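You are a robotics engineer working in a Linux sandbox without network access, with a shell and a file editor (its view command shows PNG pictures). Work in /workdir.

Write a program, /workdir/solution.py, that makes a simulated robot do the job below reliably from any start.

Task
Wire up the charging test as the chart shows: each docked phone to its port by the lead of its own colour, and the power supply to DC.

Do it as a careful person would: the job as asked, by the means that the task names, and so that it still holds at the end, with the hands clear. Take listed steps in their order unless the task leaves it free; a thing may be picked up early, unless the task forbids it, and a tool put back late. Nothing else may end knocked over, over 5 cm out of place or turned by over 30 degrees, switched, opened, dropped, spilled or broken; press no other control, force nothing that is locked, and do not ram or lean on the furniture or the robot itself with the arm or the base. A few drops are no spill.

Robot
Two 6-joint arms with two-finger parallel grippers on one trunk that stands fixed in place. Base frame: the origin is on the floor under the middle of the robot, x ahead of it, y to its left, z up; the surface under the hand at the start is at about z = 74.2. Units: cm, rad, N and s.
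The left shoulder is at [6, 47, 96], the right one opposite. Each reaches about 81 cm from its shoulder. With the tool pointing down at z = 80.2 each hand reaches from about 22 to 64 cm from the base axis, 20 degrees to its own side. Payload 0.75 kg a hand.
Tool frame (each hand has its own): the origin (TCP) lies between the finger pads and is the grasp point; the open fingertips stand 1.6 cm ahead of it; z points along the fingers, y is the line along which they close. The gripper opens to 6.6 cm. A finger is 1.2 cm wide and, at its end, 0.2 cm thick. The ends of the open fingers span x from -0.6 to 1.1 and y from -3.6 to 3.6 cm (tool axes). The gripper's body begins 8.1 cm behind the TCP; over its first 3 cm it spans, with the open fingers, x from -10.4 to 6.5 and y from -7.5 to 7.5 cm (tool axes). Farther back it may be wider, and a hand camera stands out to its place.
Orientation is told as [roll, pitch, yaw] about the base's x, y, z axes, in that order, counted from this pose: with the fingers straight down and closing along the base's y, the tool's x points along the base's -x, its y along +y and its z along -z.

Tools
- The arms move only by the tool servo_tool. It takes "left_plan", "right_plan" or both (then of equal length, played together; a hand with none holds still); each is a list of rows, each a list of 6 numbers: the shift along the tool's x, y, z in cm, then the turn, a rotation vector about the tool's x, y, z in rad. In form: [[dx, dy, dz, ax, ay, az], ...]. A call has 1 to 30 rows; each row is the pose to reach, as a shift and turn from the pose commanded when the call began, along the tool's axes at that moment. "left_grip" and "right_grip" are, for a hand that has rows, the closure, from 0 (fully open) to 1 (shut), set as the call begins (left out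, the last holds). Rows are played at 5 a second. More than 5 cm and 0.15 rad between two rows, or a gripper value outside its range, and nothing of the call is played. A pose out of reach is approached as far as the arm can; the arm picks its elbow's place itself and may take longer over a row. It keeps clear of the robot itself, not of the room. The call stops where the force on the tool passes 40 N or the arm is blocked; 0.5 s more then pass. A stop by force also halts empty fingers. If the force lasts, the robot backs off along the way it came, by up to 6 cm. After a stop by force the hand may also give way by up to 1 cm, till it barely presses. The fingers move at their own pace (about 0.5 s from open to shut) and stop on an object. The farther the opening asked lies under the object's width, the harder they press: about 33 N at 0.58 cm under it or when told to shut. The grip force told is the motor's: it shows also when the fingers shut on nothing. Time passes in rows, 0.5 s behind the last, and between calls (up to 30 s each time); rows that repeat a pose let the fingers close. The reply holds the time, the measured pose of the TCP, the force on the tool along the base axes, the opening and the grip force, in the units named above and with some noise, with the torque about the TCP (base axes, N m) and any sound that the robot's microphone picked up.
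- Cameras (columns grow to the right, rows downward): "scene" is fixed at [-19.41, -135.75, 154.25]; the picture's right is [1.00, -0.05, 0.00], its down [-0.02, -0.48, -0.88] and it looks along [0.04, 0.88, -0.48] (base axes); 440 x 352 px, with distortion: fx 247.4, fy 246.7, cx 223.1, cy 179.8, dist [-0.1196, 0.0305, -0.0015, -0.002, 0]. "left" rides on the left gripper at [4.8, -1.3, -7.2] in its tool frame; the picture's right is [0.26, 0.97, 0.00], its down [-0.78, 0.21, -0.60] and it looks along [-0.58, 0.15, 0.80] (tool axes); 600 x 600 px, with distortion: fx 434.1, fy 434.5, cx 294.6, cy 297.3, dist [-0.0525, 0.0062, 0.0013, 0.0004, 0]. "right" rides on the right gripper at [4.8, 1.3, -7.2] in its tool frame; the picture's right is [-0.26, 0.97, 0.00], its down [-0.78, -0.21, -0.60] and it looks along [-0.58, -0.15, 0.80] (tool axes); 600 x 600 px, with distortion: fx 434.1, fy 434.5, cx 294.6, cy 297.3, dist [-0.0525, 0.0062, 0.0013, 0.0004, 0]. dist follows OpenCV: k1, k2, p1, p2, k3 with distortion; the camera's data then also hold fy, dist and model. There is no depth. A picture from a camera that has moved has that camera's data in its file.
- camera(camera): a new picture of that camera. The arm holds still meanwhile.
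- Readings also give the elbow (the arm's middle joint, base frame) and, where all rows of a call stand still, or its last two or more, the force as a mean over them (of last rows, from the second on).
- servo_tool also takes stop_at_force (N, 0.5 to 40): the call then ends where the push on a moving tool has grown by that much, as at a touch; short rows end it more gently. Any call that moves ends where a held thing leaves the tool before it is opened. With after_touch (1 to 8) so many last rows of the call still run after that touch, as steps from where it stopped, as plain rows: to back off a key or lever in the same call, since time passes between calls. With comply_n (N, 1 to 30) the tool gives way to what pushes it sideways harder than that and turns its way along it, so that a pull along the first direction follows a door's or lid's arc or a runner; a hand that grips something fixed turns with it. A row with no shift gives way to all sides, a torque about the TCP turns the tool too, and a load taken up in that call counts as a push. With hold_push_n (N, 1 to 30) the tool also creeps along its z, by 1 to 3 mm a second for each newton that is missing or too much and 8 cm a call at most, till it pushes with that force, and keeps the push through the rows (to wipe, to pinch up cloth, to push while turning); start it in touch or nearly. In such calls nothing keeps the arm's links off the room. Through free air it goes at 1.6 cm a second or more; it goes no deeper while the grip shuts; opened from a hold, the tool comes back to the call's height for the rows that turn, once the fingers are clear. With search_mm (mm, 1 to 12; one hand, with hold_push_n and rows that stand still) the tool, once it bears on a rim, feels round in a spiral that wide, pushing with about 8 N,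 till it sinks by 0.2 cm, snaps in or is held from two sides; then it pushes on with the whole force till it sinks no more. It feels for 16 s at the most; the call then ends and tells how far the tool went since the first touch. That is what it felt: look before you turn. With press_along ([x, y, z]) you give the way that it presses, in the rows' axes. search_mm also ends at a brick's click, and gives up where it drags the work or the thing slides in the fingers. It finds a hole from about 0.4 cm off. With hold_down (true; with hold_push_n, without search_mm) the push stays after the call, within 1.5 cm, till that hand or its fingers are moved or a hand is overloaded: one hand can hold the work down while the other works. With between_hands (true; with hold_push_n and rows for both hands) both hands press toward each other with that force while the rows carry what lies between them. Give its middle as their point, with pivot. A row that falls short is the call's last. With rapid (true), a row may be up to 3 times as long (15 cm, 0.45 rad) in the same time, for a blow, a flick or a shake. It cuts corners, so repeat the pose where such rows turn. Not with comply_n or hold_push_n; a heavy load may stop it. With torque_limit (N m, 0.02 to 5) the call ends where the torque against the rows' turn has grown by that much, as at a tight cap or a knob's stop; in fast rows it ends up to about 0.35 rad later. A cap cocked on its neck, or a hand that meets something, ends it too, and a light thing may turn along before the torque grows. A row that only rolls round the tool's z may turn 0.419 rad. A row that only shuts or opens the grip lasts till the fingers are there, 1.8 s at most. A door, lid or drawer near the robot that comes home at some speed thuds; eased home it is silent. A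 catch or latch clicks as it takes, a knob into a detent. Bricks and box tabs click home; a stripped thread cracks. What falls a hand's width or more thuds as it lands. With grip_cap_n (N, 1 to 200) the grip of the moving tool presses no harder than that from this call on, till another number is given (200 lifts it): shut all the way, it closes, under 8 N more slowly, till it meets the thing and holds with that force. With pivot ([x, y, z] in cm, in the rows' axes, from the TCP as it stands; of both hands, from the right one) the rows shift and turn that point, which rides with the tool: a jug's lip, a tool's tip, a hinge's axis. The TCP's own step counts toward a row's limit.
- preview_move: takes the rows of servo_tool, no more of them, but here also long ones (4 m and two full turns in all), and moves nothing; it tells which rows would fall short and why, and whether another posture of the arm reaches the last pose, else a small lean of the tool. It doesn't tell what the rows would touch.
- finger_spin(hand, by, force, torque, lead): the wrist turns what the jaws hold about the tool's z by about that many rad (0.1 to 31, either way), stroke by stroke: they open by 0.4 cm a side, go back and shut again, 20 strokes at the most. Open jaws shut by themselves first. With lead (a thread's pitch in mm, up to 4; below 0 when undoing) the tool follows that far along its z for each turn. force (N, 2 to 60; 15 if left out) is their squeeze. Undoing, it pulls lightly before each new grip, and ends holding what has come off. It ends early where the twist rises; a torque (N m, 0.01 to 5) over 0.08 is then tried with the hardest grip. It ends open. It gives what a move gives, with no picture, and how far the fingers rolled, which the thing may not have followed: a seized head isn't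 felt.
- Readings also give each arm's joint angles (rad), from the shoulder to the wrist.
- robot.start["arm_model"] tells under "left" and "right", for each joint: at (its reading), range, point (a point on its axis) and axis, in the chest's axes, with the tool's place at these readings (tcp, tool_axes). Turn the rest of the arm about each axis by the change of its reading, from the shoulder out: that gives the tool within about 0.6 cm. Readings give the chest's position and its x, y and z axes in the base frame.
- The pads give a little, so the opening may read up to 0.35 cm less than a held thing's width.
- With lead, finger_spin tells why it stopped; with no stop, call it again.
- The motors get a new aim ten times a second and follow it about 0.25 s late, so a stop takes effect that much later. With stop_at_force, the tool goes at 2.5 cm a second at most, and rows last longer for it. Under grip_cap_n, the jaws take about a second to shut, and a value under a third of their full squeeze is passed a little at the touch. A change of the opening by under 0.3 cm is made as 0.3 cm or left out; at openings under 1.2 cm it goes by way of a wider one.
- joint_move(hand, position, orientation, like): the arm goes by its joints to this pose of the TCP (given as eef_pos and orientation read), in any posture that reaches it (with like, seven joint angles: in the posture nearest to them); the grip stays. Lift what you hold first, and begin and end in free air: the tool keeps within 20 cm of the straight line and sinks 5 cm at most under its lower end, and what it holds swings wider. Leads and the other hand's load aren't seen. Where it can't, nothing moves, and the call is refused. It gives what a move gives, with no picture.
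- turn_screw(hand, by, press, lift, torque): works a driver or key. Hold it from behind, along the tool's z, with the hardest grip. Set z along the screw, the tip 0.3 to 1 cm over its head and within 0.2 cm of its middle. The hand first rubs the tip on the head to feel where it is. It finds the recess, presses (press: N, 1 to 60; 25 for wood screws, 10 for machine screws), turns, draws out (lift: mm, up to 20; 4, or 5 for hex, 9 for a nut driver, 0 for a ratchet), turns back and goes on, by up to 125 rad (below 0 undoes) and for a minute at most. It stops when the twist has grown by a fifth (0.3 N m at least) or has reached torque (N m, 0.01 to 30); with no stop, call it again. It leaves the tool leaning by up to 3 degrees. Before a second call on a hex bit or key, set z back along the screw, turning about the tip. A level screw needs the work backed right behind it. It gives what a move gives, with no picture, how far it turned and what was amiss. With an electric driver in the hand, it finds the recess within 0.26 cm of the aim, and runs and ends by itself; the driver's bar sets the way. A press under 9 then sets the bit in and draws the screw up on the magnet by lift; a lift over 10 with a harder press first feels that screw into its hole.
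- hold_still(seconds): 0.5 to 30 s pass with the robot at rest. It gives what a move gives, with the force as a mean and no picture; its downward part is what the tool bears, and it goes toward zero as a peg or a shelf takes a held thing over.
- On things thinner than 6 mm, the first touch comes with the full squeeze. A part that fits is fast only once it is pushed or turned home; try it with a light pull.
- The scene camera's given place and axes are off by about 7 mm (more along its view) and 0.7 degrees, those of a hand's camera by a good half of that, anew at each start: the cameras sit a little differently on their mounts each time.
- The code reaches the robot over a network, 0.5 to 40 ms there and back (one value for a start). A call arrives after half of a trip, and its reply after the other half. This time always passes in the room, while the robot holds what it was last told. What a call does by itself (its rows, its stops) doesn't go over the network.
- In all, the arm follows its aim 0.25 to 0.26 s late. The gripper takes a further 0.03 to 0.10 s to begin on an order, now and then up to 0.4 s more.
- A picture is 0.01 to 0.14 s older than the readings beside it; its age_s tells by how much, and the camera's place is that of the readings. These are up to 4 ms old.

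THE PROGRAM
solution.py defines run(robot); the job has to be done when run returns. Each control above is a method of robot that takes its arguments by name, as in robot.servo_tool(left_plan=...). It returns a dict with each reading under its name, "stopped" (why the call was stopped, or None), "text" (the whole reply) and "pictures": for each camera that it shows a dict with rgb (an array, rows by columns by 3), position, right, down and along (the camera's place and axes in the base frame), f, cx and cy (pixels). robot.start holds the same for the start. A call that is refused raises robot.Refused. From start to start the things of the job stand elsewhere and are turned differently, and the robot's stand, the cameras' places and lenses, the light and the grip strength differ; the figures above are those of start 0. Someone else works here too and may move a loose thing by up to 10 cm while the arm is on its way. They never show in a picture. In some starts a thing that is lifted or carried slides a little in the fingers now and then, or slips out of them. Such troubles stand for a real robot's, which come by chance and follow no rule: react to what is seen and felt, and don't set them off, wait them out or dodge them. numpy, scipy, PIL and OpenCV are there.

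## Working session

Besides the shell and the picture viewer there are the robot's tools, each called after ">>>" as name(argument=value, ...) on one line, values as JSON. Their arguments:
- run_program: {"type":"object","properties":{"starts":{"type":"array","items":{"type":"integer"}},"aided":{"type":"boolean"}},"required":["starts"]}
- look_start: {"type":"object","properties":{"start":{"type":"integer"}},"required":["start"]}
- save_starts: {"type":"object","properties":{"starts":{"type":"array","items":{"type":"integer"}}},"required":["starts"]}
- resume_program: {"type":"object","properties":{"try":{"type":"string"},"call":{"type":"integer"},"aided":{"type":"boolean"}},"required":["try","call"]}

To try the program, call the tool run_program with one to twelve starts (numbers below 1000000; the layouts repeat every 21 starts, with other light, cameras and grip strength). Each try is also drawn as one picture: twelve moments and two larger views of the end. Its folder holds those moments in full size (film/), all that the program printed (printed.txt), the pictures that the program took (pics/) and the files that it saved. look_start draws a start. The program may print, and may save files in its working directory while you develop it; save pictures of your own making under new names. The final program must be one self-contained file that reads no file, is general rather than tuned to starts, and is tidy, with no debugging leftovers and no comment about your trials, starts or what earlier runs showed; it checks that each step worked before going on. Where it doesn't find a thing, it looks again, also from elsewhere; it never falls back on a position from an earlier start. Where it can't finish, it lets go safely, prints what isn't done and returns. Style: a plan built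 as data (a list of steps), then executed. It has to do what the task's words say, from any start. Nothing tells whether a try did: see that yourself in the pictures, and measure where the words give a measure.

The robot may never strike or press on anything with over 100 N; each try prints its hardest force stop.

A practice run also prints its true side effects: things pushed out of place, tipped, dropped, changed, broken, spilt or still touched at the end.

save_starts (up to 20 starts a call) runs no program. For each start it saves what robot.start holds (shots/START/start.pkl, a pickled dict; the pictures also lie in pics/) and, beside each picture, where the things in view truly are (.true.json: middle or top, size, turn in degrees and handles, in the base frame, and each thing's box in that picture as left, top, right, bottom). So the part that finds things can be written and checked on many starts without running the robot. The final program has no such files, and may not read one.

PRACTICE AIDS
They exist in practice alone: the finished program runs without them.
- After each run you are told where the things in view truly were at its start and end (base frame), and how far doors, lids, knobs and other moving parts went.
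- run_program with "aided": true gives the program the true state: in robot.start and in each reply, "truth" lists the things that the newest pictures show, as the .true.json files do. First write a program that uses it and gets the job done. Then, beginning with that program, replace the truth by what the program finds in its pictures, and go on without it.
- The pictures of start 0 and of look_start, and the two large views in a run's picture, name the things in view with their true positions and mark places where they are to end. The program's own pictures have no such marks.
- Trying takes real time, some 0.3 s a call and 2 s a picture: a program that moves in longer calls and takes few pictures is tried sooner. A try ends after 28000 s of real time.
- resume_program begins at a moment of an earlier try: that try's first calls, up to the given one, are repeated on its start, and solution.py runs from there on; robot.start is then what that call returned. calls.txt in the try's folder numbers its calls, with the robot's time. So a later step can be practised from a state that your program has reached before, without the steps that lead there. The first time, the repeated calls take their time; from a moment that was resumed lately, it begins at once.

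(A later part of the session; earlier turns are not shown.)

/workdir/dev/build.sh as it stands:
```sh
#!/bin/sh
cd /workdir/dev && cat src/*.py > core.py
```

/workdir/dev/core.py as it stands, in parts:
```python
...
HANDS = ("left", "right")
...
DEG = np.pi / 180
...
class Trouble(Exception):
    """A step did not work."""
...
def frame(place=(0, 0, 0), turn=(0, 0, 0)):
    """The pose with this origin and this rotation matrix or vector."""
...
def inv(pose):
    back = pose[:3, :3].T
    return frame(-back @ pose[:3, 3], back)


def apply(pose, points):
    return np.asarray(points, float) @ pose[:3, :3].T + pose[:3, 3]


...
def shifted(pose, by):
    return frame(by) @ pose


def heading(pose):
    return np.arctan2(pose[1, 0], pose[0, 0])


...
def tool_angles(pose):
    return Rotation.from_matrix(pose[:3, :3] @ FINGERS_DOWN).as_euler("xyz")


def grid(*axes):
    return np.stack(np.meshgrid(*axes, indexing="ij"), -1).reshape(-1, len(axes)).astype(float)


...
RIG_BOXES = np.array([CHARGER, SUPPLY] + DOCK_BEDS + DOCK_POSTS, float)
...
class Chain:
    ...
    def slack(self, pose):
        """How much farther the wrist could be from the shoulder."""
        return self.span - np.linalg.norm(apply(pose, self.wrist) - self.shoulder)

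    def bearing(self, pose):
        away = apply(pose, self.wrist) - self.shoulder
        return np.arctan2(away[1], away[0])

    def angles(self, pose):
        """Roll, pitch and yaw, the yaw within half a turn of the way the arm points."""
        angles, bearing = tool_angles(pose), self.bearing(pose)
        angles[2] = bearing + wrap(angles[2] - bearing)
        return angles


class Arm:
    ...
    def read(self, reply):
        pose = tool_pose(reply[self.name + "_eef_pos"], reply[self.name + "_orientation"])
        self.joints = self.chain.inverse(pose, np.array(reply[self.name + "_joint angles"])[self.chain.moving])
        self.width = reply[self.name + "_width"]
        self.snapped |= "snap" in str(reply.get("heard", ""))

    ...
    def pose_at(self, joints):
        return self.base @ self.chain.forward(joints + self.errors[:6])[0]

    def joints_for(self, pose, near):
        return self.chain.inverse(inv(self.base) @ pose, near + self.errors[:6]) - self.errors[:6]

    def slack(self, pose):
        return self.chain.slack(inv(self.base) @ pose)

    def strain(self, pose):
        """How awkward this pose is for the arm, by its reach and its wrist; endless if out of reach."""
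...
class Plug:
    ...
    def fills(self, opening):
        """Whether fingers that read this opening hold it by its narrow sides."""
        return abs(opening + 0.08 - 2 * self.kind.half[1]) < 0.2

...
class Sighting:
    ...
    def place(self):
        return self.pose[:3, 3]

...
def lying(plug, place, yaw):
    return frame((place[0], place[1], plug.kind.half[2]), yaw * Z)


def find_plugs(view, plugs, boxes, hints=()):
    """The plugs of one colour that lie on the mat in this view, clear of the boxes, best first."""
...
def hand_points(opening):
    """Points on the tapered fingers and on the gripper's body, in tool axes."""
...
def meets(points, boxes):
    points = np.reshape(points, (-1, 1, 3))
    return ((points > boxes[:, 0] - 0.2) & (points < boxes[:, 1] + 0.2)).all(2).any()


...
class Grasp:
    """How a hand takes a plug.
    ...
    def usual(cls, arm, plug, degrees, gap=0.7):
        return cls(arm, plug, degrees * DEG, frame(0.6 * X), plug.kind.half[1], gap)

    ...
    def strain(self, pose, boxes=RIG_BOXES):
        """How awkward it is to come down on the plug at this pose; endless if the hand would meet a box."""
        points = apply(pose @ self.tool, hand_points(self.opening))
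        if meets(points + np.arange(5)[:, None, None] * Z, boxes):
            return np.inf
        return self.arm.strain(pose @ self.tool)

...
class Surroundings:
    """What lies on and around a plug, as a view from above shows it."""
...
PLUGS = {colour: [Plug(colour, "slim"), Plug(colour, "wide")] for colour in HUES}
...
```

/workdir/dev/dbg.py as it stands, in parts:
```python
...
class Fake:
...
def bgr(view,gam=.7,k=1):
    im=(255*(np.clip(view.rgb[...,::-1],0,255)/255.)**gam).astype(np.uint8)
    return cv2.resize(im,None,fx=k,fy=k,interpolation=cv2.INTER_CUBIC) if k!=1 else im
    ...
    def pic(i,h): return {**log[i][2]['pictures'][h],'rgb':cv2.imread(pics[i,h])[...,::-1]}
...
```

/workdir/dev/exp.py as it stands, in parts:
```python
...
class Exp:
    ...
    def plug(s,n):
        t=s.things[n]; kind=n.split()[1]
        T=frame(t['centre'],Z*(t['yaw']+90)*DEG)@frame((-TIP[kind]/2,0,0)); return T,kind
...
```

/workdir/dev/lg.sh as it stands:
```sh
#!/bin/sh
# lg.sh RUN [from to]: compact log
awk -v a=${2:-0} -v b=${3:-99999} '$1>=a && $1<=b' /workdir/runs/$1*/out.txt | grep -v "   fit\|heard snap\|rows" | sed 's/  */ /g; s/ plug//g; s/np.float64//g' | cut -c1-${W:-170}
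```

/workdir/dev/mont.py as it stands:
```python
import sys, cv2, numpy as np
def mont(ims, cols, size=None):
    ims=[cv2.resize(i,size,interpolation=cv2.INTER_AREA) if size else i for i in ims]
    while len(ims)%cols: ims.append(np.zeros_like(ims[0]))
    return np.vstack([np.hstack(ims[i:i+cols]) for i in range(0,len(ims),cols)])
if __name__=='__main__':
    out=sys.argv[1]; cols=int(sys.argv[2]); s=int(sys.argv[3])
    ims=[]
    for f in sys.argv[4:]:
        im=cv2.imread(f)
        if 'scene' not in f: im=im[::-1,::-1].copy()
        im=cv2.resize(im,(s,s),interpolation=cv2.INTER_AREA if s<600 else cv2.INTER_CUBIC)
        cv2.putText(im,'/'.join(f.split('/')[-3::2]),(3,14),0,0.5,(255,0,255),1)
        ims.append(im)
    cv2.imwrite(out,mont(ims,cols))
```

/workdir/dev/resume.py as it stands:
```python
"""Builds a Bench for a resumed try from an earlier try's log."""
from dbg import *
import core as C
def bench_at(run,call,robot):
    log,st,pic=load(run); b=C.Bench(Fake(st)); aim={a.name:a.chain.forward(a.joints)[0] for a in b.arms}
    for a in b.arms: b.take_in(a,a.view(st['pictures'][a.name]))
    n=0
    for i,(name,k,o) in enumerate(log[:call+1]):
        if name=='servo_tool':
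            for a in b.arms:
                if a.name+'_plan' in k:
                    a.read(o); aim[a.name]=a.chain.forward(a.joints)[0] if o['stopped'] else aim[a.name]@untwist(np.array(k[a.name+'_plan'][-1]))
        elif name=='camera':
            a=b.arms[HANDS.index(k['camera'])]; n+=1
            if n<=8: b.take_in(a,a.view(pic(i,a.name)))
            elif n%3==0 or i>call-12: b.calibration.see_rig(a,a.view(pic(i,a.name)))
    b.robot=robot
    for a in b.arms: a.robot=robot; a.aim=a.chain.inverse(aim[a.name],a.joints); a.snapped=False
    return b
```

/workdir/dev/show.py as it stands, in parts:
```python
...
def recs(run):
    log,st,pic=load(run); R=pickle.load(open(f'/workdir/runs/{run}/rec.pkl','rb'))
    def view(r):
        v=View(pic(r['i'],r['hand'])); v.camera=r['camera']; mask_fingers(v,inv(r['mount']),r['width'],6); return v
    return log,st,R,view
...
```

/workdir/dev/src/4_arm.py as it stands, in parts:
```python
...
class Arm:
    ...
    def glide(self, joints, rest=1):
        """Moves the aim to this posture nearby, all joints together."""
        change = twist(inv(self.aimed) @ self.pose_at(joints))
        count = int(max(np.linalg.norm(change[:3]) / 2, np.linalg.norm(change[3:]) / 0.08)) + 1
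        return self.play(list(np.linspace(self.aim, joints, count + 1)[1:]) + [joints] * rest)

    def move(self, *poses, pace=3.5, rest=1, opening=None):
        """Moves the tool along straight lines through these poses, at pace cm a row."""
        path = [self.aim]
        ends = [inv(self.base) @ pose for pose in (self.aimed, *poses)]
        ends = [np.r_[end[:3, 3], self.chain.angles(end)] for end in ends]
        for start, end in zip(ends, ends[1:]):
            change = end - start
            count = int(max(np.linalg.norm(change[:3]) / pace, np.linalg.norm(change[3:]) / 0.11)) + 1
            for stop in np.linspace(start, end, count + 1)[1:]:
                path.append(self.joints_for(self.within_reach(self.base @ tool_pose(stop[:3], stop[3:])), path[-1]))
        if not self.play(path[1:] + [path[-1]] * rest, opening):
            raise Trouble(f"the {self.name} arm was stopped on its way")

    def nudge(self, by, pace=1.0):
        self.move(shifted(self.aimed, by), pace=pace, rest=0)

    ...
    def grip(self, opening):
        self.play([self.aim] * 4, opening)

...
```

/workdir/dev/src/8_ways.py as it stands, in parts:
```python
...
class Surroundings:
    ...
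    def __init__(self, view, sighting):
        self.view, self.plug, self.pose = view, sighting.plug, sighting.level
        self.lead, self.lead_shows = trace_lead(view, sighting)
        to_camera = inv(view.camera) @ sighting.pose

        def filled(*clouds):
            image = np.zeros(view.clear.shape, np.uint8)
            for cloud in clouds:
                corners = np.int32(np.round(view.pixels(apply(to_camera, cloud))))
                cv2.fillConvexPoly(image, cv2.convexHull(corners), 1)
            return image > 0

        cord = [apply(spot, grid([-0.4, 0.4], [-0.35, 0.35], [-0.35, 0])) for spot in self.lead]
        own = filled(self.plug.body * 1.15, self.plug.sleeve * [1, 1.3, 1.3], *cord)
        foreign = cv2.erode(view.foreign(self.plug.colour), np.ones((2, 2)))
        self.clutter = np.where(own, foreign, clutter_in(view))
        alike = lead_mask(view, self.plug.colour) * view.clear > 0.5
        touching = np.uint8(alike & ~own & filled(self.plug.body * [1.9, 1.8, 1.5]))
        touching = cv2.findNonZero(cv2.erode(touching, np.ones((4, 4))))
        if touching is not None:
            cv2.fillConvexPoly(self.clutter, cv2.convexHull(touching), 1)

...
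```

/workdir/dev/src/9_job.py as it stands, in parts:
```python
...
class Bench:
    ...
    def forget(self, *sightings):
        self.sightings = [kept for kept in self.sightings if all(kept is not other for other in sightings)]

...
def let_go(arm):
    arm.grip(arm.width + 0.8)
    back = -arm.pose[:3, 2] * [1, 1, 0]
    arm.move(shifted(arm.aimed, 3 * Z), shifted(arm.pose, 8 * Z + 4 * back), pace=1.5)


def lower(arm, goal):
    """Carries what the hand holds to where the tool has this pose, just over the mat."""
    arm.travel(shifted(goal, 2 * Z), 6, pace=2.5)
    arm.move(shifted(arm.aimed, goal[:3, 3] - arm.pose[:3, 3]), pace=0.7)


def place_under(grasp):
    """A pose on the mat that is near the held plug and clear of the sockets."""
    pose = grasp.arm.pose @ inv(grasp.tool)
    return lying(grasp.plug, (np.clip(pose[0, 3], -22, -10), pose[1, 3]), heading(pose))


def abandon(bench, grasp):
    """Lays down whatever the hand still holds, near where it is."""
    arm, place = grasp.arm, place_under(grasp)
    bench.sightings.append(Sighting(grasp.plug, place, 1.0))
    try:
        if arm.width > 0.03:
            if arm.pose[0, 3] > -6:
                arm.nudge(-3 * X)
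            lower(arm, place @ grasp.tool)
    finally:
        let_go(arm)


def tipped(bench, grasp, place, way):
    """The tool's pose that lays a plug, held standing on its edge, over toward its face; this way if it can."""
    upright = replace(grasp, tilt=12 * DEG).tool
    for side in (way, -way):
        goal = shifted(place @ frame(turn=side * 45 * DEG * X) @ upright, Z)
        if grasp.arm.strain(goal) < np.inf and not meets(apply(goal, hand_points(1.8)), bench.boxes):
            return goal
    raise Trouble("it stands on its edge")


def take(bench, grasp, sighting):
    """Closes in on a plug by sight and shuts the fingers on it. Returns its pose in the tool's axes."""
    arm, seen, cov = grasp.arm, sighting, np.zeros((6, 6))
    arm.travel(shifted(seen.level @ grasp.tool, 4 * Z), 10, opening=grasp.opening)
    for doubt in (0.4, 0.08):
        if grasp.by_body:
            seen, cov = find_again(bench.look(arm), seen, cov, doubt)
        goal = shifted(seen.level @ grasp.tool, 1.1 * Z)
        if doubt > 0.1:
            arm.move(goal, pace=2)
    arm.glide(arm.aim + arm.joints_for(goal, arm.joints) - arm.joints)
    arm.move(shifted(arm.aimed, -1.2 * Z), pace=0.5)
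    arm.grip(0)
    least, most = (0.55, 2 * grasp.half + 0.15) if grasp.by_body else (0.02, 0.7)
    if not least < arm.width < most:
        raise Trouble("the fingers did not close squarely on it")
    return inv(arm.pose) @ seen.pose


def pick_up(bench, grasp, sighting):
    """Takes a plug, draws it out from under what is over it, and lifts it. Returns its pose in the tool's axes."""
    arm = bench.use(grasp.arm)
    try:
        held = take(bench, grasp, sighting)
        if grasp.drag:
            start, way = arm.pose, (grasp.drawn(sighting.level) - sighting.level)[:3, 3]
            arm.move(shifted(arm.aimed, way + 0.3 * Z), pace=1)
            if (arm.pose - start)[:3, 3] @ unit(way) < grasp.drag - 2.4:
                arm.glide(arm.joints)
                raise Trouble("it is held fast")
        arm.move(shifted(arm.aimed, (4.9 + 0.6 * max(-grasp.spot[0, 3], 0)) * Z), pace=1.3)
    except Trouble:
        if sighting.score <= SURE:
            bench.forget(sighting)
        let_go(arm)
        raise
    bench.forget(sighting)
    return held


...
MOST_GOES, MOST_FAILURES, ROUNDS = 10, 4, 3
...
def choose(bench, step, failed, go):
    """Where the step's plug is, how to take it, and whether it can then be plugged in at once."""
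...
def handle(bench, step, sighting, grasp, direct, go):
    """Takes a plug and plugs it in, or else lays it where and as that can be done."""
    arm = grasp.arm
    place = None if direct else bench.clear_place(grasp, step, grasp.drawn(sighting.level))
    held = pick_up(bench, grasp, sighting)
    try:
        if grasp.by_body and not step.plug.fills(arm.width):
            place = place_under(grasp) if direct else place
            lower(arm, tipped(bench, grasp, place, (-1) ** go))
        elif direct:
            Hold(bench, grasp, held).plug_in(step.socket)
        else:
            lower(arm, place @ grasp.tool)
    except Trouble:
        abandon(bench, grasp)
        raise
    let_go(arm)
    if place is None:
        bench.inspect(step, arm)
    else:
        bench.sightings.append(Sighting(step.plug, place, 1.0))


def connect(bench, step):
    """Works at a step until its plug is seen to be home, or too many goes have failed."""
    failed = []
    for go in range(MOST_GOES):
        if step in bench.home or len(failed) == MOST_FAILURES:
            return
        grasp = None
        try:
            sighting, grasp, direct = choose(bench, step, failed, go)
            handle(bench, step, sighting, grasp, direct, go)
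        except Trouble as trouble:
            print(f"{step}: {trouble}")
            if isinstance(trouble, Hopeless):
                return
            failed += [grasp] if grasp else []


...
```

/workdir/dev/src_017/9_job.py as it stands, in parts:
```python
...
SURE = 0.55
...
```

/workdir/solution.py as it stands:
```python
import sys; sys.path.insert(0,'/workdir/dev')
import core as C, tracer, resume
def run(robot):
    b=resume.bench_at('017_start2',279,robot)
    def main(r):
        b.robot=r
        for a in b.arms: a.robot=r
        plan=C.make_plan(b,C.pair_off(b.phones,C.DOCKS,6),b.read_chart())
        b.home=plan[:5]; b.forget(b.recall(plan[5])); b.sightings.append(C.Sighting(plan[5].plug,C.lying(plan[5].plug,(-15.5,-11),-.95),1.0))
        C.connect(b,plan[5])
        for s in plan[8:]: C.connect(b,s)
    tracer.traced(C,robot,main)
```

>>> resume_program(try="017_start2", call=279)

```text
start 2: the program ran to its end; ended at 750 s after 260 calls; force stops 0; side effects: none; picture: runs/018_start2/film.png
truly, at the start (base frame, cm): red lead middle [37.0, 9.4, 74.5]; red slim plug middle [48.8, 10.7, 74.6], turned -106.0 degrees; red wide plug middle [46.5, 2.1, 74.6], turned -106.0 degrees; green lead middle [26.2, 27.8, 74.1]; green slim plug middle [31.5, 38.5, 74.6], turned -49.0 degrees; green wide plug middle [37.5, 31.8, 74.6], turned -49.0 degrees; yellow lead middle [32.7, 17.5, 74.5]; yellow slim plug middle [40.5, 26.7, 74.6], turned -63.0 degrees; yellow wide plug middle [44.5, 18.6, 74.7], turned -61.0 degrees; blue lead middle [34.2, 1.3, 74.5]; blue slim plug middle [45.2, 6.0, 74.6], turned -89.0 degrees; blue wide plug middle [45.4, -3.0, 74.6], turned -90.0 degrees; black lead middle [39.2, -19.3, 74.4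]; black round plug middle [50.6, -15.4, 74.7], turned -93.0 degrees; docked phone middle [64.0, -3.9, 77.6], turned -82.0 degrees; docked phone middle [65.4, -12.8, 77.6], turned -82.0 degrees
truly, at the end (base frame, cm): red lead middle [44.1, 17.5, 76.1]; red wide plug middle [53.4, 12.7, 77.4], turned -77.0 degrees; yellow lead middle [45.9, 7.2, 76.0]; yellow slim plug middle [56.1, -5.0, 77.6], turned -83.0 degrees; yellow wide plug middle [52.9, 16.2, 77.4], turned -82.0 degrees; blue lead middle [48.9, -2.1, 76.2]; blue slim plug middle [57.4, -13.9, 77.6], turned -84.0 degrees; blue wide plug middle [53.9, 9.2, 77.4], turned -77.0 degrees; black lead middle [48.0, -12.0, 75.6]; black round plug middle [55.0, 2.4, 77.4], turned -81.0 degrees; black round plug middle [58.8, -23.8, 77.4], turned -81.0 degrees; docked phone middle [65.4, -12.8, 77.6], turned -82.0 degrees; docked phone middle [64.1, -3.8, 77.6], turned -82.0 degrees; freshly glued phone middle [59.1, -52.6, 76.1], turned -82.0 degrees; short parts rest middle [37.7, 56.9, 74.8], turned -82.0 degrees; lilac back glass middle [69.0, -51.2, 75.7], turned -82.0 degrees
15 yellow slim plug into the yellow phone: it stands on its edge
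29 yellow slim plug into the yellow phone: it stands on its edge
```

```bash
cd /workdir; W=200 sh dev/lg.sh 018_start2
```

```text
 0 PLAN {'red': 23.5, 'yellow': -14.5, 'green': 14.5, 'blue': -23.5} {'blue': '3', 'red': '2', 'yellow': '1', 'green': '4'} ['blue slim', 'yellow wide', 'red slim', 'red wide', 'blue wide', 'yellow sl
 0 == STEP yellow slim into the yellow phone
 3 seen yellow slim -15.5 -11.0 -55 (0.38)
 3 pick right tilt 30 spot [0.6 0. ] gap 0.7 drag 0.0 [-15.48 -11. 0.39 0.8 -0.23 -54.58]
 11 gripped 0.7 [-0.1 -0.13 0.09 0.63 -0.03 -0.06]
 11 ABANDON 0.7
 11 lower [-15.8 -11.33 1.9 ] [ 0. -30. -54.91] 0.7
 15 !! yellow slim into the yellow phone: it stands on its edge
 17 seen yellow slim -15.6 -11.4 -60 (0.39)
 17 pick right tilt 30 spot [0.9 0. ] gap 0.7 drag 0.0 [-15.6 -11.36 0.38 0.66 -0.27 -59.78]
 25 gripped 0.7 [-0.07 0.01 0.06 0.79 0.05 0.44]
 25 ABANDON 0.7
 25 lower [-15.75 -11.77 1.9 ] [ 0. -30. -60.03] 0.7
 29 !! yellow slim into the yellow phone: it stands on its edge
 31 seen yellow slim -15.5 -11.6 -63 (0.31)
 33 pick right tilt 10 spot [-2.29 -0. ] gap 0.45 drag 0.0 [-15.47 -11.58 0.39 0.52 -0.81 -62.56]
 39 gripped 0.17 [-0.01 0.09 0.08 0.57 -0.81 -0.06]
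 39 lower [-18.67 -12.51 1.79] [ -0. -10. -75.01] 0.17
 45 seen yellow slim -19.9 -12.0 -132 (0.94)
 48 pick left tilt 10 spot [-3.29 -0.05] gap 0.45 drag 0.0 [ -19.88 -11.99 0.47 -3.54 0.22 -131.75]
 54 gripped 0.24 [-0.11 0.13 0.06 -3.35 0.56 0.33]
 54 lower [-17.99 -12.57 1.79] [ -0. -10. -72.14] 0.24
 61 seen yellow slim -19.0 -13.2 -123 (0.93)
 63 pick right tilt 10 spot [-2.29 -0.02] gap 0.45 drag 0.0 [ -18.97 -13.17 0.48 -3.49 1.15 -122.77]
 69 gripped 0.12 [-0.29 -0.29 0.1 -3.45 1.7 0.9 ]
 69 lower [-16.7 -14.53 1.79] [ -0. -10. -72.14] 0.12
 75 seen yellow slim -17.1 -13.0 -123 (0.92)
 77 pick right tilt 0 spot [-2.29 -0.05] gap 0.45 drag 0.0 [ -17.09 -13.04 0.45 -2.56 0.2 -123.03]
 83 gripped 0.19 [-0.02 -0.06 0.07 -2.6 0.15 0.04]
 83 lower [-14.64 -14.8 1.65] [ 0. 0. -72.14] 0.19
 89 seen yellow slim -15.2 -15.6 -104 (0.93)
 91 pick right tilt 10 spot [-2.29 -0.02] gap 0.45 drag 0.0 [ -15.15 -15.56 0.47 -1.01 0.75 -103.77]
 97 gripped 0.22 [-0.07 -0.03 0.11 -0.94 0.86 -0. ]
 97 lower [-11.7 -15.53 1.79] [ -0. -10. -72.14] 0.22
 103 seen yellow slim -12.2 -16.4 -88 (0.94)
 105 pick right tilt 0 spot [-2.29 -0. ] gap 0.45 drag 0.0 [-12.2 -16.36 0.49 -1.03 0.56 -87.83]
 111 gripped 0.22 [ 0.02 0.14 0.12 -0.96 0.55 -0.12]
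 111 lower [-16.59 -14.78 1.65] [ 0. 0. -75.01] 0.22
 117 seen yellow slim -17.1 -15.4 -113 (0.96)
 117 pick right tilt 22 spot [0.2 0. ] gap 0.7 drag 0.0 [ -17.06 -15.44 0.47 -1.43 1.05 -112.52]
 125 gripped 1.2 [ 0.14 -0.08 -0.01 -2.45 0.54 0.13]
 140 approach True [-0.02 0.1 -0.02] slack 2.8
 145 push True 4:0.16,0.06,-0.00 8:0.28,0.09,-0.02 12:0.46,0.04,-0.04 15:0.70,0.06,0.07 15:0.66,0.04,0.00
 149 seat yellow slim [-0. 0.04 0.03] 0.75
 149 == STEP black round into port DC
 151 seen black round -8.3 -23.8 -12 (0.89) black round -10.2 -32.6 -12 (0.58)
 153 pick right tilt 30 spot [0.6 0. ] gap 0.7 drag 0.0 [ -8.35 -23.8 0.5 -0.63 0.11 -11.53]
 161 gripped 1.1 [-0.09 -0.1 -0.04 -1.68 0.82 0.18]
 161 lower [-19.05 5.81 1.9 ] [ 0. -30. 75.01] 1.1
 168 seen black round -18.8 5.7 82 (0.75)
 170 pick left tilt 30 spot [0.6 0. ] gap 0.7 drag 4.3 [-18.78 5.75 0.58 4.19 -0.3 81.87]
 179 gripped 1.1 [ 0.31 -0.02 0.08 2.91 1.04 0.07]
 179 lower [-15.05 10.81 1.9 ] [ 0. -30. 75.01] 1.1
 185 seen black round -15.0 11.0 85 (0.77)
 185 pick left tilt 36 spot [0.2 0. ] gap 0.7 drag 4.7 [-14.96 10.97 0.61 4.39 -0.68 85.17]
 194 gripped 1.1 [ 0.11 -0.01 0.15 2. 1.33 -0.16]
 209 approach True [ 0.03 -0.09 0.04] slack 2.0
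 217 push True 4:0.17,-0.08,0.03 8:0.39,-0.09,-0.04 12:0.46,-0.11,-0.01 15:0.56,-0.11,0.01 15:0.56,-0.11,0.01 17-2:0.59,-0.13,0.01 19-5:0.91,-0.11,-0.00 19-5:0.92,-0.11,0.01
 221 seat black round [ 0.03 -0.04 0. ] 0.74
 221 == STEP black round into the supply
 224 seen black round -10.4 -28.2 -61 (0.79) black round 1.3 -28.6 -169 (0.32)
 224 pick right tilt 30 spot [0.6 0. ] gap 0.7 drag 0.0 [-10.39 -28.22 0.58 -3.92 -0.74 -60.87]
 232 gripped 1.1 [-0.02 0.09 0.07 -3.32 1.68 0.09]
 247 approach True [0.15 0. 0.04] slack 13.4
 256 push True 4:0.17,0.01,0.04 8:0.33,0.02,0.02 12:0.42,0.04,0.00 15:0.55,0.04,0.01 15:0.59,0.04,0.00 17:0.70,0.07,-0.01 17:0.82,0.06,0.01 17:0.95,0.05,-0.01 17:0.93,-0.00,-0.00
 260 seat black round [-0.03 0.01 0. ] 0.76
```

```bash
cd /workdir/dev; cat > t12.py <<'E'
from resume import *
from show import recs
b=bench_at('017_start2',279,None); a=b.arms[1]; plug=PLUGS['yellow'][0]
g=Grasp.usual(a,plug,12); place=lying(plug,(-15.6,-11.3),-55*DEG)
for side in (1,-1):
    goal=shifted(place@frame(turn=side*45*DEG*X)@g.tool,Z); print(a.slack(goal),a.strain(goal),meets(apply(goal,hand_points(1.8)),b.boxes),tool_angles(goal)/DEG)
    G=inv(a.base)@goal; bearing=a.chain.bearing(G); usual=np.array([-a.side*bearing,0.5,1.2,0,1.0,a.side*(a.chain.angles(G)[2]-bearing)])
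    j=a.joints_for(goal,usual); print(usual,j,np.abs(a.pose_at(j)-goal).max())
print(a.joints,a.chain.limits,a.chain.axes)
log,st,R,view=recs('018_start2'); ims=[]
for i in (168,185):
    v=view([r for r in R if r['i']==i][0]); s=find_plugs(v,PLUGS['black'],RIG_BOXES)[0]; A=Surroundings(v,s)
    ims+=[bgr(v),cv2.cvtColor(np.uint8(255*A.clutter),8)]
cv2.imwrite('z.png',mont(ims,4))
E
python3 t12.py
```

```text
18.343608501037764 inf False [ 45.63  -8.45 -63.55]
[1.02 0.5  1.2  0.   1.   1.97] [ 0.99  0.72  1.8  -1.78  0.43  3.64] 6.496136961686716e-11
-10.616000424247346 inf False [-45.63  -8.45 -46.45]
[0.91 0.5  1.2  0.   1.   1.57] [ 0.89  1.48  0.11 -0.06  2.33  1.64] 7.545253068331647
[ 0.18 -0.35  2.13  0.05  1.4   0.23] [[-3.05  3.05]
 [-1.82  1.22]
 [ 0.03  3.11]
 [-3.05  3.05]
 [-1.83  2.2 ]
 [-3.05  3.05]] [[ 0.    0.    1.  ]
 [-0.81  0.59  0.  ]
 [-0.81  0.59  0.  ]
 [ 0.59  0.8  -0.1 ]
 [-0.81  0.59 -0.  ]
 [-0.01 -0.01 -1.  ]]Traceback (most recent call last):
  File "/workdir/dev/t12.py", line 10, in <module>
    log,st,R,view=recs('018_start2'); ims=[]
                  ~~~~^^^^^^^^^^^^^^
  File "/workdir/dev/show.py", line 5, in recs
    log,st,pic=load(run); R=pickle.load(open(f'/workdir/runs/{run}/rec.pkl','rb'))
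               ~~~~^^^^^
  File "/workdir/dev/dbg.py", line 32, in load
    st={**log[0][2],'pictures':{h:pic(0,h) for h in HANDS}}
                                  ~~~^^^^^
  File "/workdir/dev/dbg.py", line 31, in pic
    def pic(i,h): return {**log[i][2]['pictures'][h],'rgb':cv2.imread(pics[i,h])[...,::-1]}
                            ~~~~~~~~~~~~~~~~~~~~~^^^
KeyError: 'right'
```

```bash
cd /workdir/dev; python3 - <<'E'
p='dbg.py'; s=open(p).read()
s=s.replace("{h:pic(0,h) for h in HANDS}}","{h:pic(0,h) for h in HANDS if (0,h) in pics}}")
open(p,'w').write(s)
p='src/9_job.py'; s=open(p).read()
s=s.replace('''    upright = replace(grasp, tilt=12 * DEG).tool
    for side in (way, -way):
        goal = shifted(place @ frame(turn=side * 45 * DEG * X) @ upright, Z)
        if grasp.arm.strain(goal) < np.inf and''','''    upright = replace(grasp, tilt=5 * DEG).tool
    for side, yaw in itertools.product((way, -way), (0, 25, -25, 50, -50, 75, -75)):
        goal = shifted(place @ frame(turn=yaw * DEG * Z) @ frame(turn=side * 45 * DEG * X) @ upright, 1.2 * Z)
        if grasp.arm.strain(goal) < 0.8 and''')
s=s.replace('''    failed = []
    for go in range(MOST_GOES):
        if step in bench.home or len(failed) == MOST_FAILURES:
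            return
        grasp = None
        try:
            sighting, grasp, direct = choose(bench, step, failed, go)
            handle(bench, step, sighting, grasp, direct, go)
''','''    failed = []
    for go in range(MOST_GOES):
        if step in bench.home or len(failed) == MOST_FAILURES:
            return
        grasp = None
        try:
            sighting, grasp, direct = choose(bench, step, failed, go)
            handle(bench, step, sighting, grasp, direct, go)
            failed.clear()
''').replace("until its plug is seen to be home, or too many goes have failed","until its plug is seen to be home, or too many goes in a row have failed")
open(p,'w').write(s)
E
sh build.sh; sed -i '/^b=bench_at/,/^print(a.joints/d' t12.py; python3 t12.py; sed -i '/for s in plan\[8:\]/d' ../solution.py
```

```text
(no output)
```

>>> resume_program(try="017_start2", call=279)

```text
start 2: the program ran to its end; ended at 553 s after 126 calls; force stops 0; side effects: none; picture: runs/019_start2/film.png
truly, at the start (base frame, cm): red lead middle [37.0, 9.4, 74.5]; red slim plug middle [48.8, 10.7, 74.6], turned -106.0 degrees; red wide plug middle [46.5, 2.1, 74.6], turned -106.0 degrees; green lead middle [26.2, 27.8, 74.1]; green slim plug middle [31.5, 38.5, 74.6], turned -49.0 degrees; green wide plug middle [37.5, 31.8, 74.6], turned -49.0 degrees; yellow lead middle [32.7, 17.5, 74.5]; yellow slim plug middle [40.5, 26.7, 74.6], turned -63.0 degrees; yellow wide plug middle [44.5, 18.6, 74.7], turned -61.0 degrees; blue lead middle [34.2, 1.3, 74.5]; blue slim plug middle [45.2, 6.0, 74.6], turned -89.0 degrees; blue wide plug middle [45.4, -3.0, 74.6], turned -90.0 degrees; black lead middle [39.2, -19.3, 74.4]; black round plug middle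 [50.6, -15.4, 74.7], turned -93.0 degrees; docked phone middle [64.0, -3.9, 77.6], turned -82.0 degrees; docked phone middle [65.4, -12.8, 77.6], turned -82.0 degrees
truly, at the end (base frame, cm): red lead middle [43.9, 17.6, 76.1]; red wide plug middle [53.4, 12.7, 77.4], turned -78.0 degrees; yellow lead middle [45.8, 7.4, 76.0]; yellow slim plug middle [56.0, -5.0, 77.6], turned -86.0 degrees; yellow wide plug middle [52.9, 16.2, 77.4], turned -82.0 degrees; blue lead middle [48.7, -2.0, 76.5]; blue slim plug middle [57.4, -13.9, 77.6], turned -84.0 degrees; blue wide plug middle [53.9, 9.2, 77.4], turned -79.0 degrees; black lead middle [39.2, -19.4, 74.4]; black round plug middle [50.6, -15.4, 74.7], turned -93.0 degrees; docked phone middle [64.1, -3.9, 77.6], turned -81.0 degrees; docked phone middle [65.4, -12.8, 77.6], turned -82.0 degrees; short parts rest middle [37.7, 56.9, 74.8], turned -82.0 degrees; docked phone middle [59.8, 24.8, 77.6], turned -82.0 degrees; wiring chart middle [85.3, 8.3, 87.3], turned -80.0 degrees; docked phone middle [58.4, 33.7, 77.6], turned -82.0 degrees
15 yellow slim plug into the yellow phone: a move was refused: row 8 steps farther than a row can; nothing moved
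29 yellow slim plug into the yellow phone: a move was refused: row 9 steps farther than a row can; nothing moved
```

```bash
cd /workdir; W=200 sh dev/lg.sh 019_start2
```

```text
 0 PLAN {'red': 23.5, 'yellow': -14.5, 'green': 14.5, 'blue': -23.5} {'blue': '3', 'red': '2', 'yellow': '1', 'green': '4'} ['blue slim', 'yellow wide', 'red slim', 'red wide', 'blue wide', 'yellow sl
 0 == STEP yellow slim into the yellow phone
 3 seen yellow slim -15.5 -11.0 -55 (0.39)
 3 pick right tilt 30 spot [0.6 0. ] gap 0.7 drag 0.0 [-15.48 -11.02 0.39 0.86 -0.24 -54.51]
 11 gripped 0.7 [ 0.03 -0.35 -0.1 0.01 -0.29 0.08]
 11 lower [-15.66 -12.37 2.53] [ 45.11 -3.53 -33.43] 0.7
 11 ABANDON 0.7
 11 lower [-15.71 -11.15 1.9 ] [ -0. -30. -54.89] 0.7
 15 !! yellow slim into the yellow phone: a move was refused: row 8 steps farther than a row can; nothing moved
 17 seen yellow slim -15.5 -11.3 -60 (0.38)
 17 pick right tilt 30 spot [0.9 0. ] gap 0.7 drag 0.0 [-15.49 -11.34 0.39 0.71 -0.1 -59.58]
 25 gripped 0.7 [-0.08 -0.08 0.07 0.71 0.26 0.3 ]
 25 lower [-15.58 -12.88 2.53] [ 45.11 -3.53 -38.23] 0.7
 25 ABANDON 0.7
 25 lower [-15.62 -11.76 1.9 ] [ -0. -30. -59.69] 0.7
 29 !! yellow slim into the yellow phone: a move was refused: row 9 steps farther than a row can; nothing moved
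 31 seen yellow slim -17.2 -11.7 -94 (0.94)
 33 pick right tilt 0 spot [-2.29 -0. ] gap 0.45 drag 0.0 [-17.15 -11.72 0.48 -1.7 0.44 -94.48]
 39 gripped 0.19 [-0.1 -0.06 0.13 -1.74 0.31 0.12]
 39 lower [-16.59 -14.78 1.65] [ 0. 0. -75.01] 0.19
 45 seen yellow slim -17.3 -13.6 -122 (0.93)
 47 pick right tilt 12 spot [0.6 0. ] gap 0.7 drag 0.0 [ -17.3 -13.55 0.44 -2.03 0.43 -121.84]
 55 gripped 1.2 [-0.17 -0.09 0.08 -3.93 0.25 0.43]
 55 lower [-15.93 -18.26 1.81] [ 0. -12. -75.01] 1.2
 61 seen yellow slim -16.3 -14.1 -120 (0.96)
 63 pick right tilt 12 spot [0.6 0. ] gap 0.7 drag 0.0 [ -16.3 -14.09 0.44 -2.16 -0.74 -119.82]
 71 gripped 1.2 [ 0.13 -0.15 -0.01 -3.71 0.18 0.19]
 71 lower [-13.93 -19.26 1.81] [ 0. -12. -75.01] 1.2
 77 seen yellow slim -14.7 -14.8 -120 (0.95)
 79 pick right tilt 12 spot [0.6 0. ] gap 0.7 drag 0.0 [ -14.73 -14.78 0.43 -1.66 -0.78 -120.14]
 87 gripped 1.2 [ 0.28 0.02 -0.07 -3.1 -0.15 0.18]
 87 lower [-17.93 -17.26 1.81] [ 0. -12. -75.01] 1.2
 93 seen yellow slim -17.9 -16.0 -113 (0.96)
 93 pick right tilt 22 spot [0.6 0. ] gap 0.7 drag 0.0 [ -17.91 -16. 0.44 -0.7 0.22 -112.84]
 101 gripped 1.2 [-0.08 0.01 0.07 -2.08 0.87 0.03]
 116 approach True [ 0.01 0.07 -0.04] slack 2.2
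 120 push True 4:0.09,0.11,-0.04 8:0.28,0.05,-0.02 12:0.59,0.01,0.09 12:0.59,-0.01,-0.03
 124 seat yellow slim [-0.12 0.1 0.05] 0.75
```

View /workdir/dev/z.png

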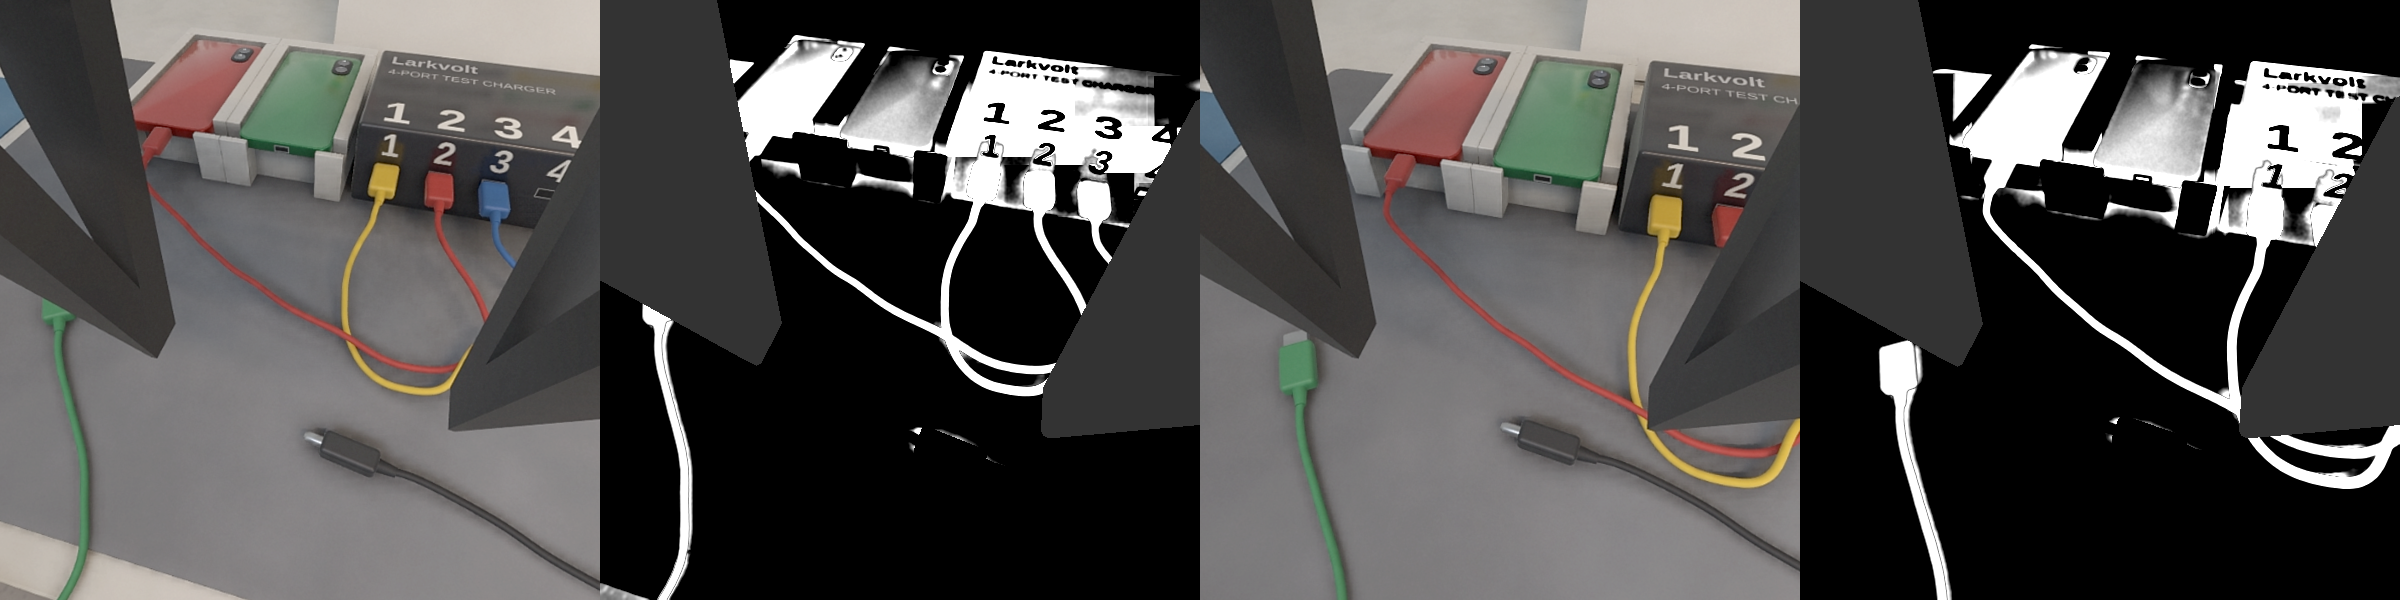

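```bash
cd /workdir/dev; python3 - <<'E'
p='src/9_job.py'; s=open(p).read()
a=s.index('def tipped('); b=s.index('def take(')
s=s[:a]+'''def topple(bench, grasp, pose, way):
    """Pushes over a plug that stands on its edge between the fingers; to this side if there is room."""
    arm = grasp.arm
    goal = shifted(arm.pose, 0.8 * Z)
    arm.grip(arm.width + 1.2)
    arm.nudge(0.8 * Z)
    arm.correct(goal)
    for aside in (way * 2.5 * pose[:3, 1], -way * 2.5 * pose[:3, 1]):
        if not meets(apply(shifted(goal, aside), hand_points(arm.width)), bench.boxes):
            arm.nudge(aside, pace=0.6)
            break


'''+s[b:]
s=s.replace("    arm.glide(arm.aim + arm.joints_for(goal, arm.joints) - arm.joints)\n","    arm.correct(goal)\n")
s=s.replace("def pick_up(bench, grasp, sighting):","def pick_up(bench, grasp, sighting, go):")
s=s.replace('''        held = take(bench, grasp, sighting)
''','''        held = take(bench, grasp, sighting)
        if grasp.by_body and not grasp.plug.fills(arm.width):
            topple(bench, grasp, sighting.level, (-1) ** go)
            raise Trouble("it stood on its edge")
''')
s=s.replace('''        if sighting.score <= SURE:
            bench.forget(sighting)
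        let_go(arm)''','''        if sighting.score <= SURE and arm.width < 0.55:
            bench.forget(sighting)
        let_go(arm)''')
s=s.replace("held = pick_up(bench, grasp, sighting)","held = pick_up(bench, grasp, sighting, go)")
s=s.replace('''        if grasp.by_body and not step.plug.fills(arm.width):
            place = place_under(grasp) if direct else place
            lower(arm, tipped(bench, grasp, place, (-1) ** go))
        elif direct:''','''        if direct:''').replace("    if place is None:\n        bench.inspect","    if direct:\n        bench.inspect")
a=s.index('def place_under('); b=s.index('def abandon(')
s=s[:a]+s[b:]
s=s.replace('''    """Lays down whatever the hand still holds, near where it is."""
    arm, place = grasp.arm, place_under(grasp)
''','''    """Lays down whatever the hand still holds, near where it is but clear of the sockets."""
    arm = grasp.arm
    pose = arm.pose @ inv(grasp.tool)
    place = lying(grasp.plug, (np.clip(pose[0, 3], -22, -10), pose[1, 3]), heading(pose))
''')
open(p,'w').write(s)
p='src/4_arm.py'; s=open(p).read()
s=s.replace('''    def move(self, *poses''','''    def correct(self, goal):
        """Makes up for how far the soft joints have come to rest from this pose."""
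        self.glide(self.aim + self.joints_for(goal, self.joints) - self.joints)

    def move(self, *poses''')
open(p,'w').write(s)
p='src/8_ways.py'; s=open(p).read()
s=s.replace('''        own = filled(self.plug.body * 1.15, self.plug.sleeve * [1, 1.3, 1.3], *cord)
''','''        tip = apply(self.plug.nose, grid([-1, 0.3], np.array([-1, 1]) * (self.plug.kind.blade + 0.2), [-0.4, 0.2]))
        own = filled(self.plug.body * 1.15, self.plug.sleeve * [1, 1.3, 1.3], tip, *cord)
''')
open(p,'w').write(s)
E
sh build.sh
```

```text
(no output)
```

>>> resume_program(try="017_start2", call=279)

```text
start 2: the program ran to its end; ended at 558 s after 129 calls; force stops 0; side effects: none; picture: runs/020_start2/film.png
truly, at the start (base frame, cm): red lead middle [37.0, 9.4, 74.5]; red slim plug middle [48.8, 10.7, 74.6], turned -106.0 degrees; red wide plug middle [46.5, 2.1, 74.6], turned -106.0 degrees; green lead middle [26.2, 27.8, 74.1]; green slim plug middle [31.5, 38.5, 74.6], turned -49.0 degrees; green wide plug middle [37.5, 31.8, 74.6], turned -49.0 degrees; yellow lead middle [32.7, 17.5, 74.5]; yellow slim plug middle [40.5, 26.7, 74.6], turned -63.0 degrees; yellow wide plug middle [44.5, 18.6, 74.7], turned -61.0 degrees; blue lead middle [34.2, 1.3, 74.5]; blue slim plug middle [45.2, 6.0, 74.6], turned -89.0 degrees; blue wide plug middle [45.4, -3.0, 74.6], turned -90.0 degrees; black lead middle [39.2, -19.3, 74.4]; black round plug middle [50.6, -15.4, 74.7], turned -93.0 degrees; docked phone middle [64.0, -3.9, 77.6], turned -82.0 degrees; docked phone middle [65.4, -12.8, 77.6], turned -82.0 degrees
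truly, at the end (base frame, cm): red lead middle [44.0, 17.6, 76.0]; red wide plug middle [53.4, 12.7, 77.4], turned -78.0 degrees; yellow lead middle [45.9, 7.3, 76.0]; yellow slim plug middle [56.0, -5.1, 77.6], turned -83.0 degrees; yellow wide plug middle [52.9, 16.2, 77.4], turned -82.0 degrees; blue lead middle [48.7, -2.1, 76.5]; blue slim plug middle [57.4, -13.9, 77.6], turned -84.0 degrees; blue wide plug middle [53.9, 9.2, 77.4], turned -78.0 degrees; black lead middle [39.2, -19.4, 74.4]; black round plug middle [50.6, -15.4, 74.7], turned -93.0 degrees; docked phone middle [64.0, -3.9, 77.6], turned -81.0 degrees; docked phone middle [65.4, -12.8, 77.6], turned -82.0 degrees; short parts rest middle [37.7, 56.9, 74.8], turned -82.0 degrees; docked phone middle [59.8, 24.8, 77.6], turned -82.0 degrees; wiring chart middle [85.3, 8.3, 87.3], turned -80.0 degrees; docked phone middle [58.4, 33.7, 77.6], turned -82.0 degrees
16 yellow slim plug into the yellow phone: it stood on its edge
31 yellow slim plug into the yellow phone: it stood on its edge
```

```bash
cd /workdir; W=200 sh dev/lg.sh 020_start2
```

```text
 0 PLAN {'red': 23.5, 'yellow': -14.5, 'green': 14.5, 'blue': -23.5} {'blue': '3', 'red': '2', 'yellow': '1', 'green': '4'} ['blue slim', 'yellow wide', 'red slim', 'red wide', 'blue wide', 'yellow sl
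 0 == STEP yellow slim into the yellow phone
 3 seen yellow slim -15.5 -11.0 -55 (0.38)
 3 pick right tilt 30 spot [0.6 0. ] gap 0.7 drag 0.0 [-15.48 -11.01 0.39 0.83 -0.18 -54.65]
 16 !! yellow slim into the yellow phone: it stood on its edge
 18 seen yellow slim -15.1 -10.7 -51 (0.39)
 18 pick right tilt 30 spot [0.9 0. ] gap 0.7 drag 0.0 [-15.11 -10.7 0.39 0.61 -0.63 -51.04]
 31 !! yellow slim into the yellow phone: it stood on its edge
 33 seen yellow slim -18.2 -11.3 -113 (0.94)
 35 pick right tilt 0 spot [-2.29 -0. ] gap 0.45 drag 0.0 [ -18.25 -11.3 0.5 -2.61 0.95 -112.79]
 41 gripped 0.12 [-0.33 -0.06 0.13 -2.59 1.61 0.19]
 41 lower [-17.59 -13.78 1.65] [ 0. 0. -75.01] 0.12
 47 seen yellow slim -18.6 -13.0 -120 (0.91)
 49 pick right tilt 12 spot [0.6 0. ] gap 0.7 drag 0.0 [ -18.61 -13.03 0.45 -2.37 0.41 -120.4 ]
 57 gripped 1.2 [-0.26 -0.04 0.12 -0.52 1.71 0.48]
 57 lower [-15.93 -18.26 1.81] [ 0. -12. -75.01] 1.2
 63 seen yellow slim -16.3 -14.2 -119 (0.96)
 65 pick right tilt 12 spot [0.6 0. ] gap 0.7 drag 0.0 [ -16.26 -14.16 0.43 -1.49 -1.45 -119.03]
 73 gripped 1.2 [-0.33 -0.06 0.07 -3.27 1.34 0.24]
 73 lower [-14.93 -19.26 1.81] [ 0. -12. -75.01] 1.2
 79 seen yellow slim -15.3 -15.4 -112 (0.96)
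 81 pick right tilt 12 spot [0.6 0. ] gap 0.7 drag 0.0 [ -15.27 -15.39 0.44 -1.19 -0.74 -112.17]
 89 gripped 1.2 [-0.3 -0.08 0.12 -1.01 1.24 0.5 ]
 89 lower [-18.93 -17.26 1.81] [ 0. -12. -75.01] 1.2
 95 seen yellow slim -18.5 -14.8 -120 (0.91)
 95 pick right tilt 22 spot [0.6 0. ] gap 0.7 drag 0.0 [ -18.54 -14.76 0.42 -1.08 -0.19 -119.72]
 103 gripped 1.2 [-0.24 0.11 0.08 -2.15 1.19 0.31]
 120 approach True [-0.01 0.04 -0.03] slack 2.2
 125 push True 4:0.13,0.06,-0.04 8:0.29,0.05,0.01 12:0.41,0.06,-0.05 15:0.72,0.02,0.13 15:0.62,-0.11,-0.02
 129 seat yellow slim [-0.03 -0.01 0.01] 0.74
```

```bash
cd /workdir; ls; ls dev dev/src; wc -l dev/src/*; cat dev/build.sh; cat dev/stub.py
```

```text
dev
pics
runs
shots
solution.py
start0
dev:
__pycache__
an1.py
an2.py
an3.py
an4.py
an5.py
an6.py
an7.py
an8.py
an9.py
ba0.py
ba1.py
ba2.py
ba3.py
build.sh
core.py
core_old.py
crop.py
data.py
dbg.py
exp.py
exp2.py
exp3.py
gb.pkl
layouts.pkl
lg.sh
lib.py
m1.png
m2.png
m3.png
m4.png
mont.py
plot.py
res1.pkl
res2.pkl
resume.py
show.py
src
src_017
stub.py
t1.py
t10.py
t11.py
t12.py
t2.py
t3.py
t4.py
t5.py
t6.py
t7.py
t8.py
t9.py
tracer.py
vis.py
wrap.py
z.png
z1.png
zoom.py

dev/src:
1_geometry.py
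2_pictures.py
3_shapes.py
4_arm.py
5_calibration.py
6_plugs.py
7_chart.py
8_ways.py
9_job.py
  103 dev/src/1_geometry.py
  222 dev/src/2_pictures.py
  124 dev/src/3_shapes.py
  196 dev/src/4_arm.py
   91 dev/src/5_calibration.py
  242 dev/src/6_plugs.py
   73 dev/src/7_chart.py
  198 dev/src/8_ways.py
  513 dev/src/9_job.py
 1762 total
#!/bin/sh
cd /workdir/dev && cat src/*.py > core.py
import sys; sys.path.insert(0,'/workdir/dev')
import importlib, core, tracer
def run(robot):
    tracer.traced(core,robot)
```

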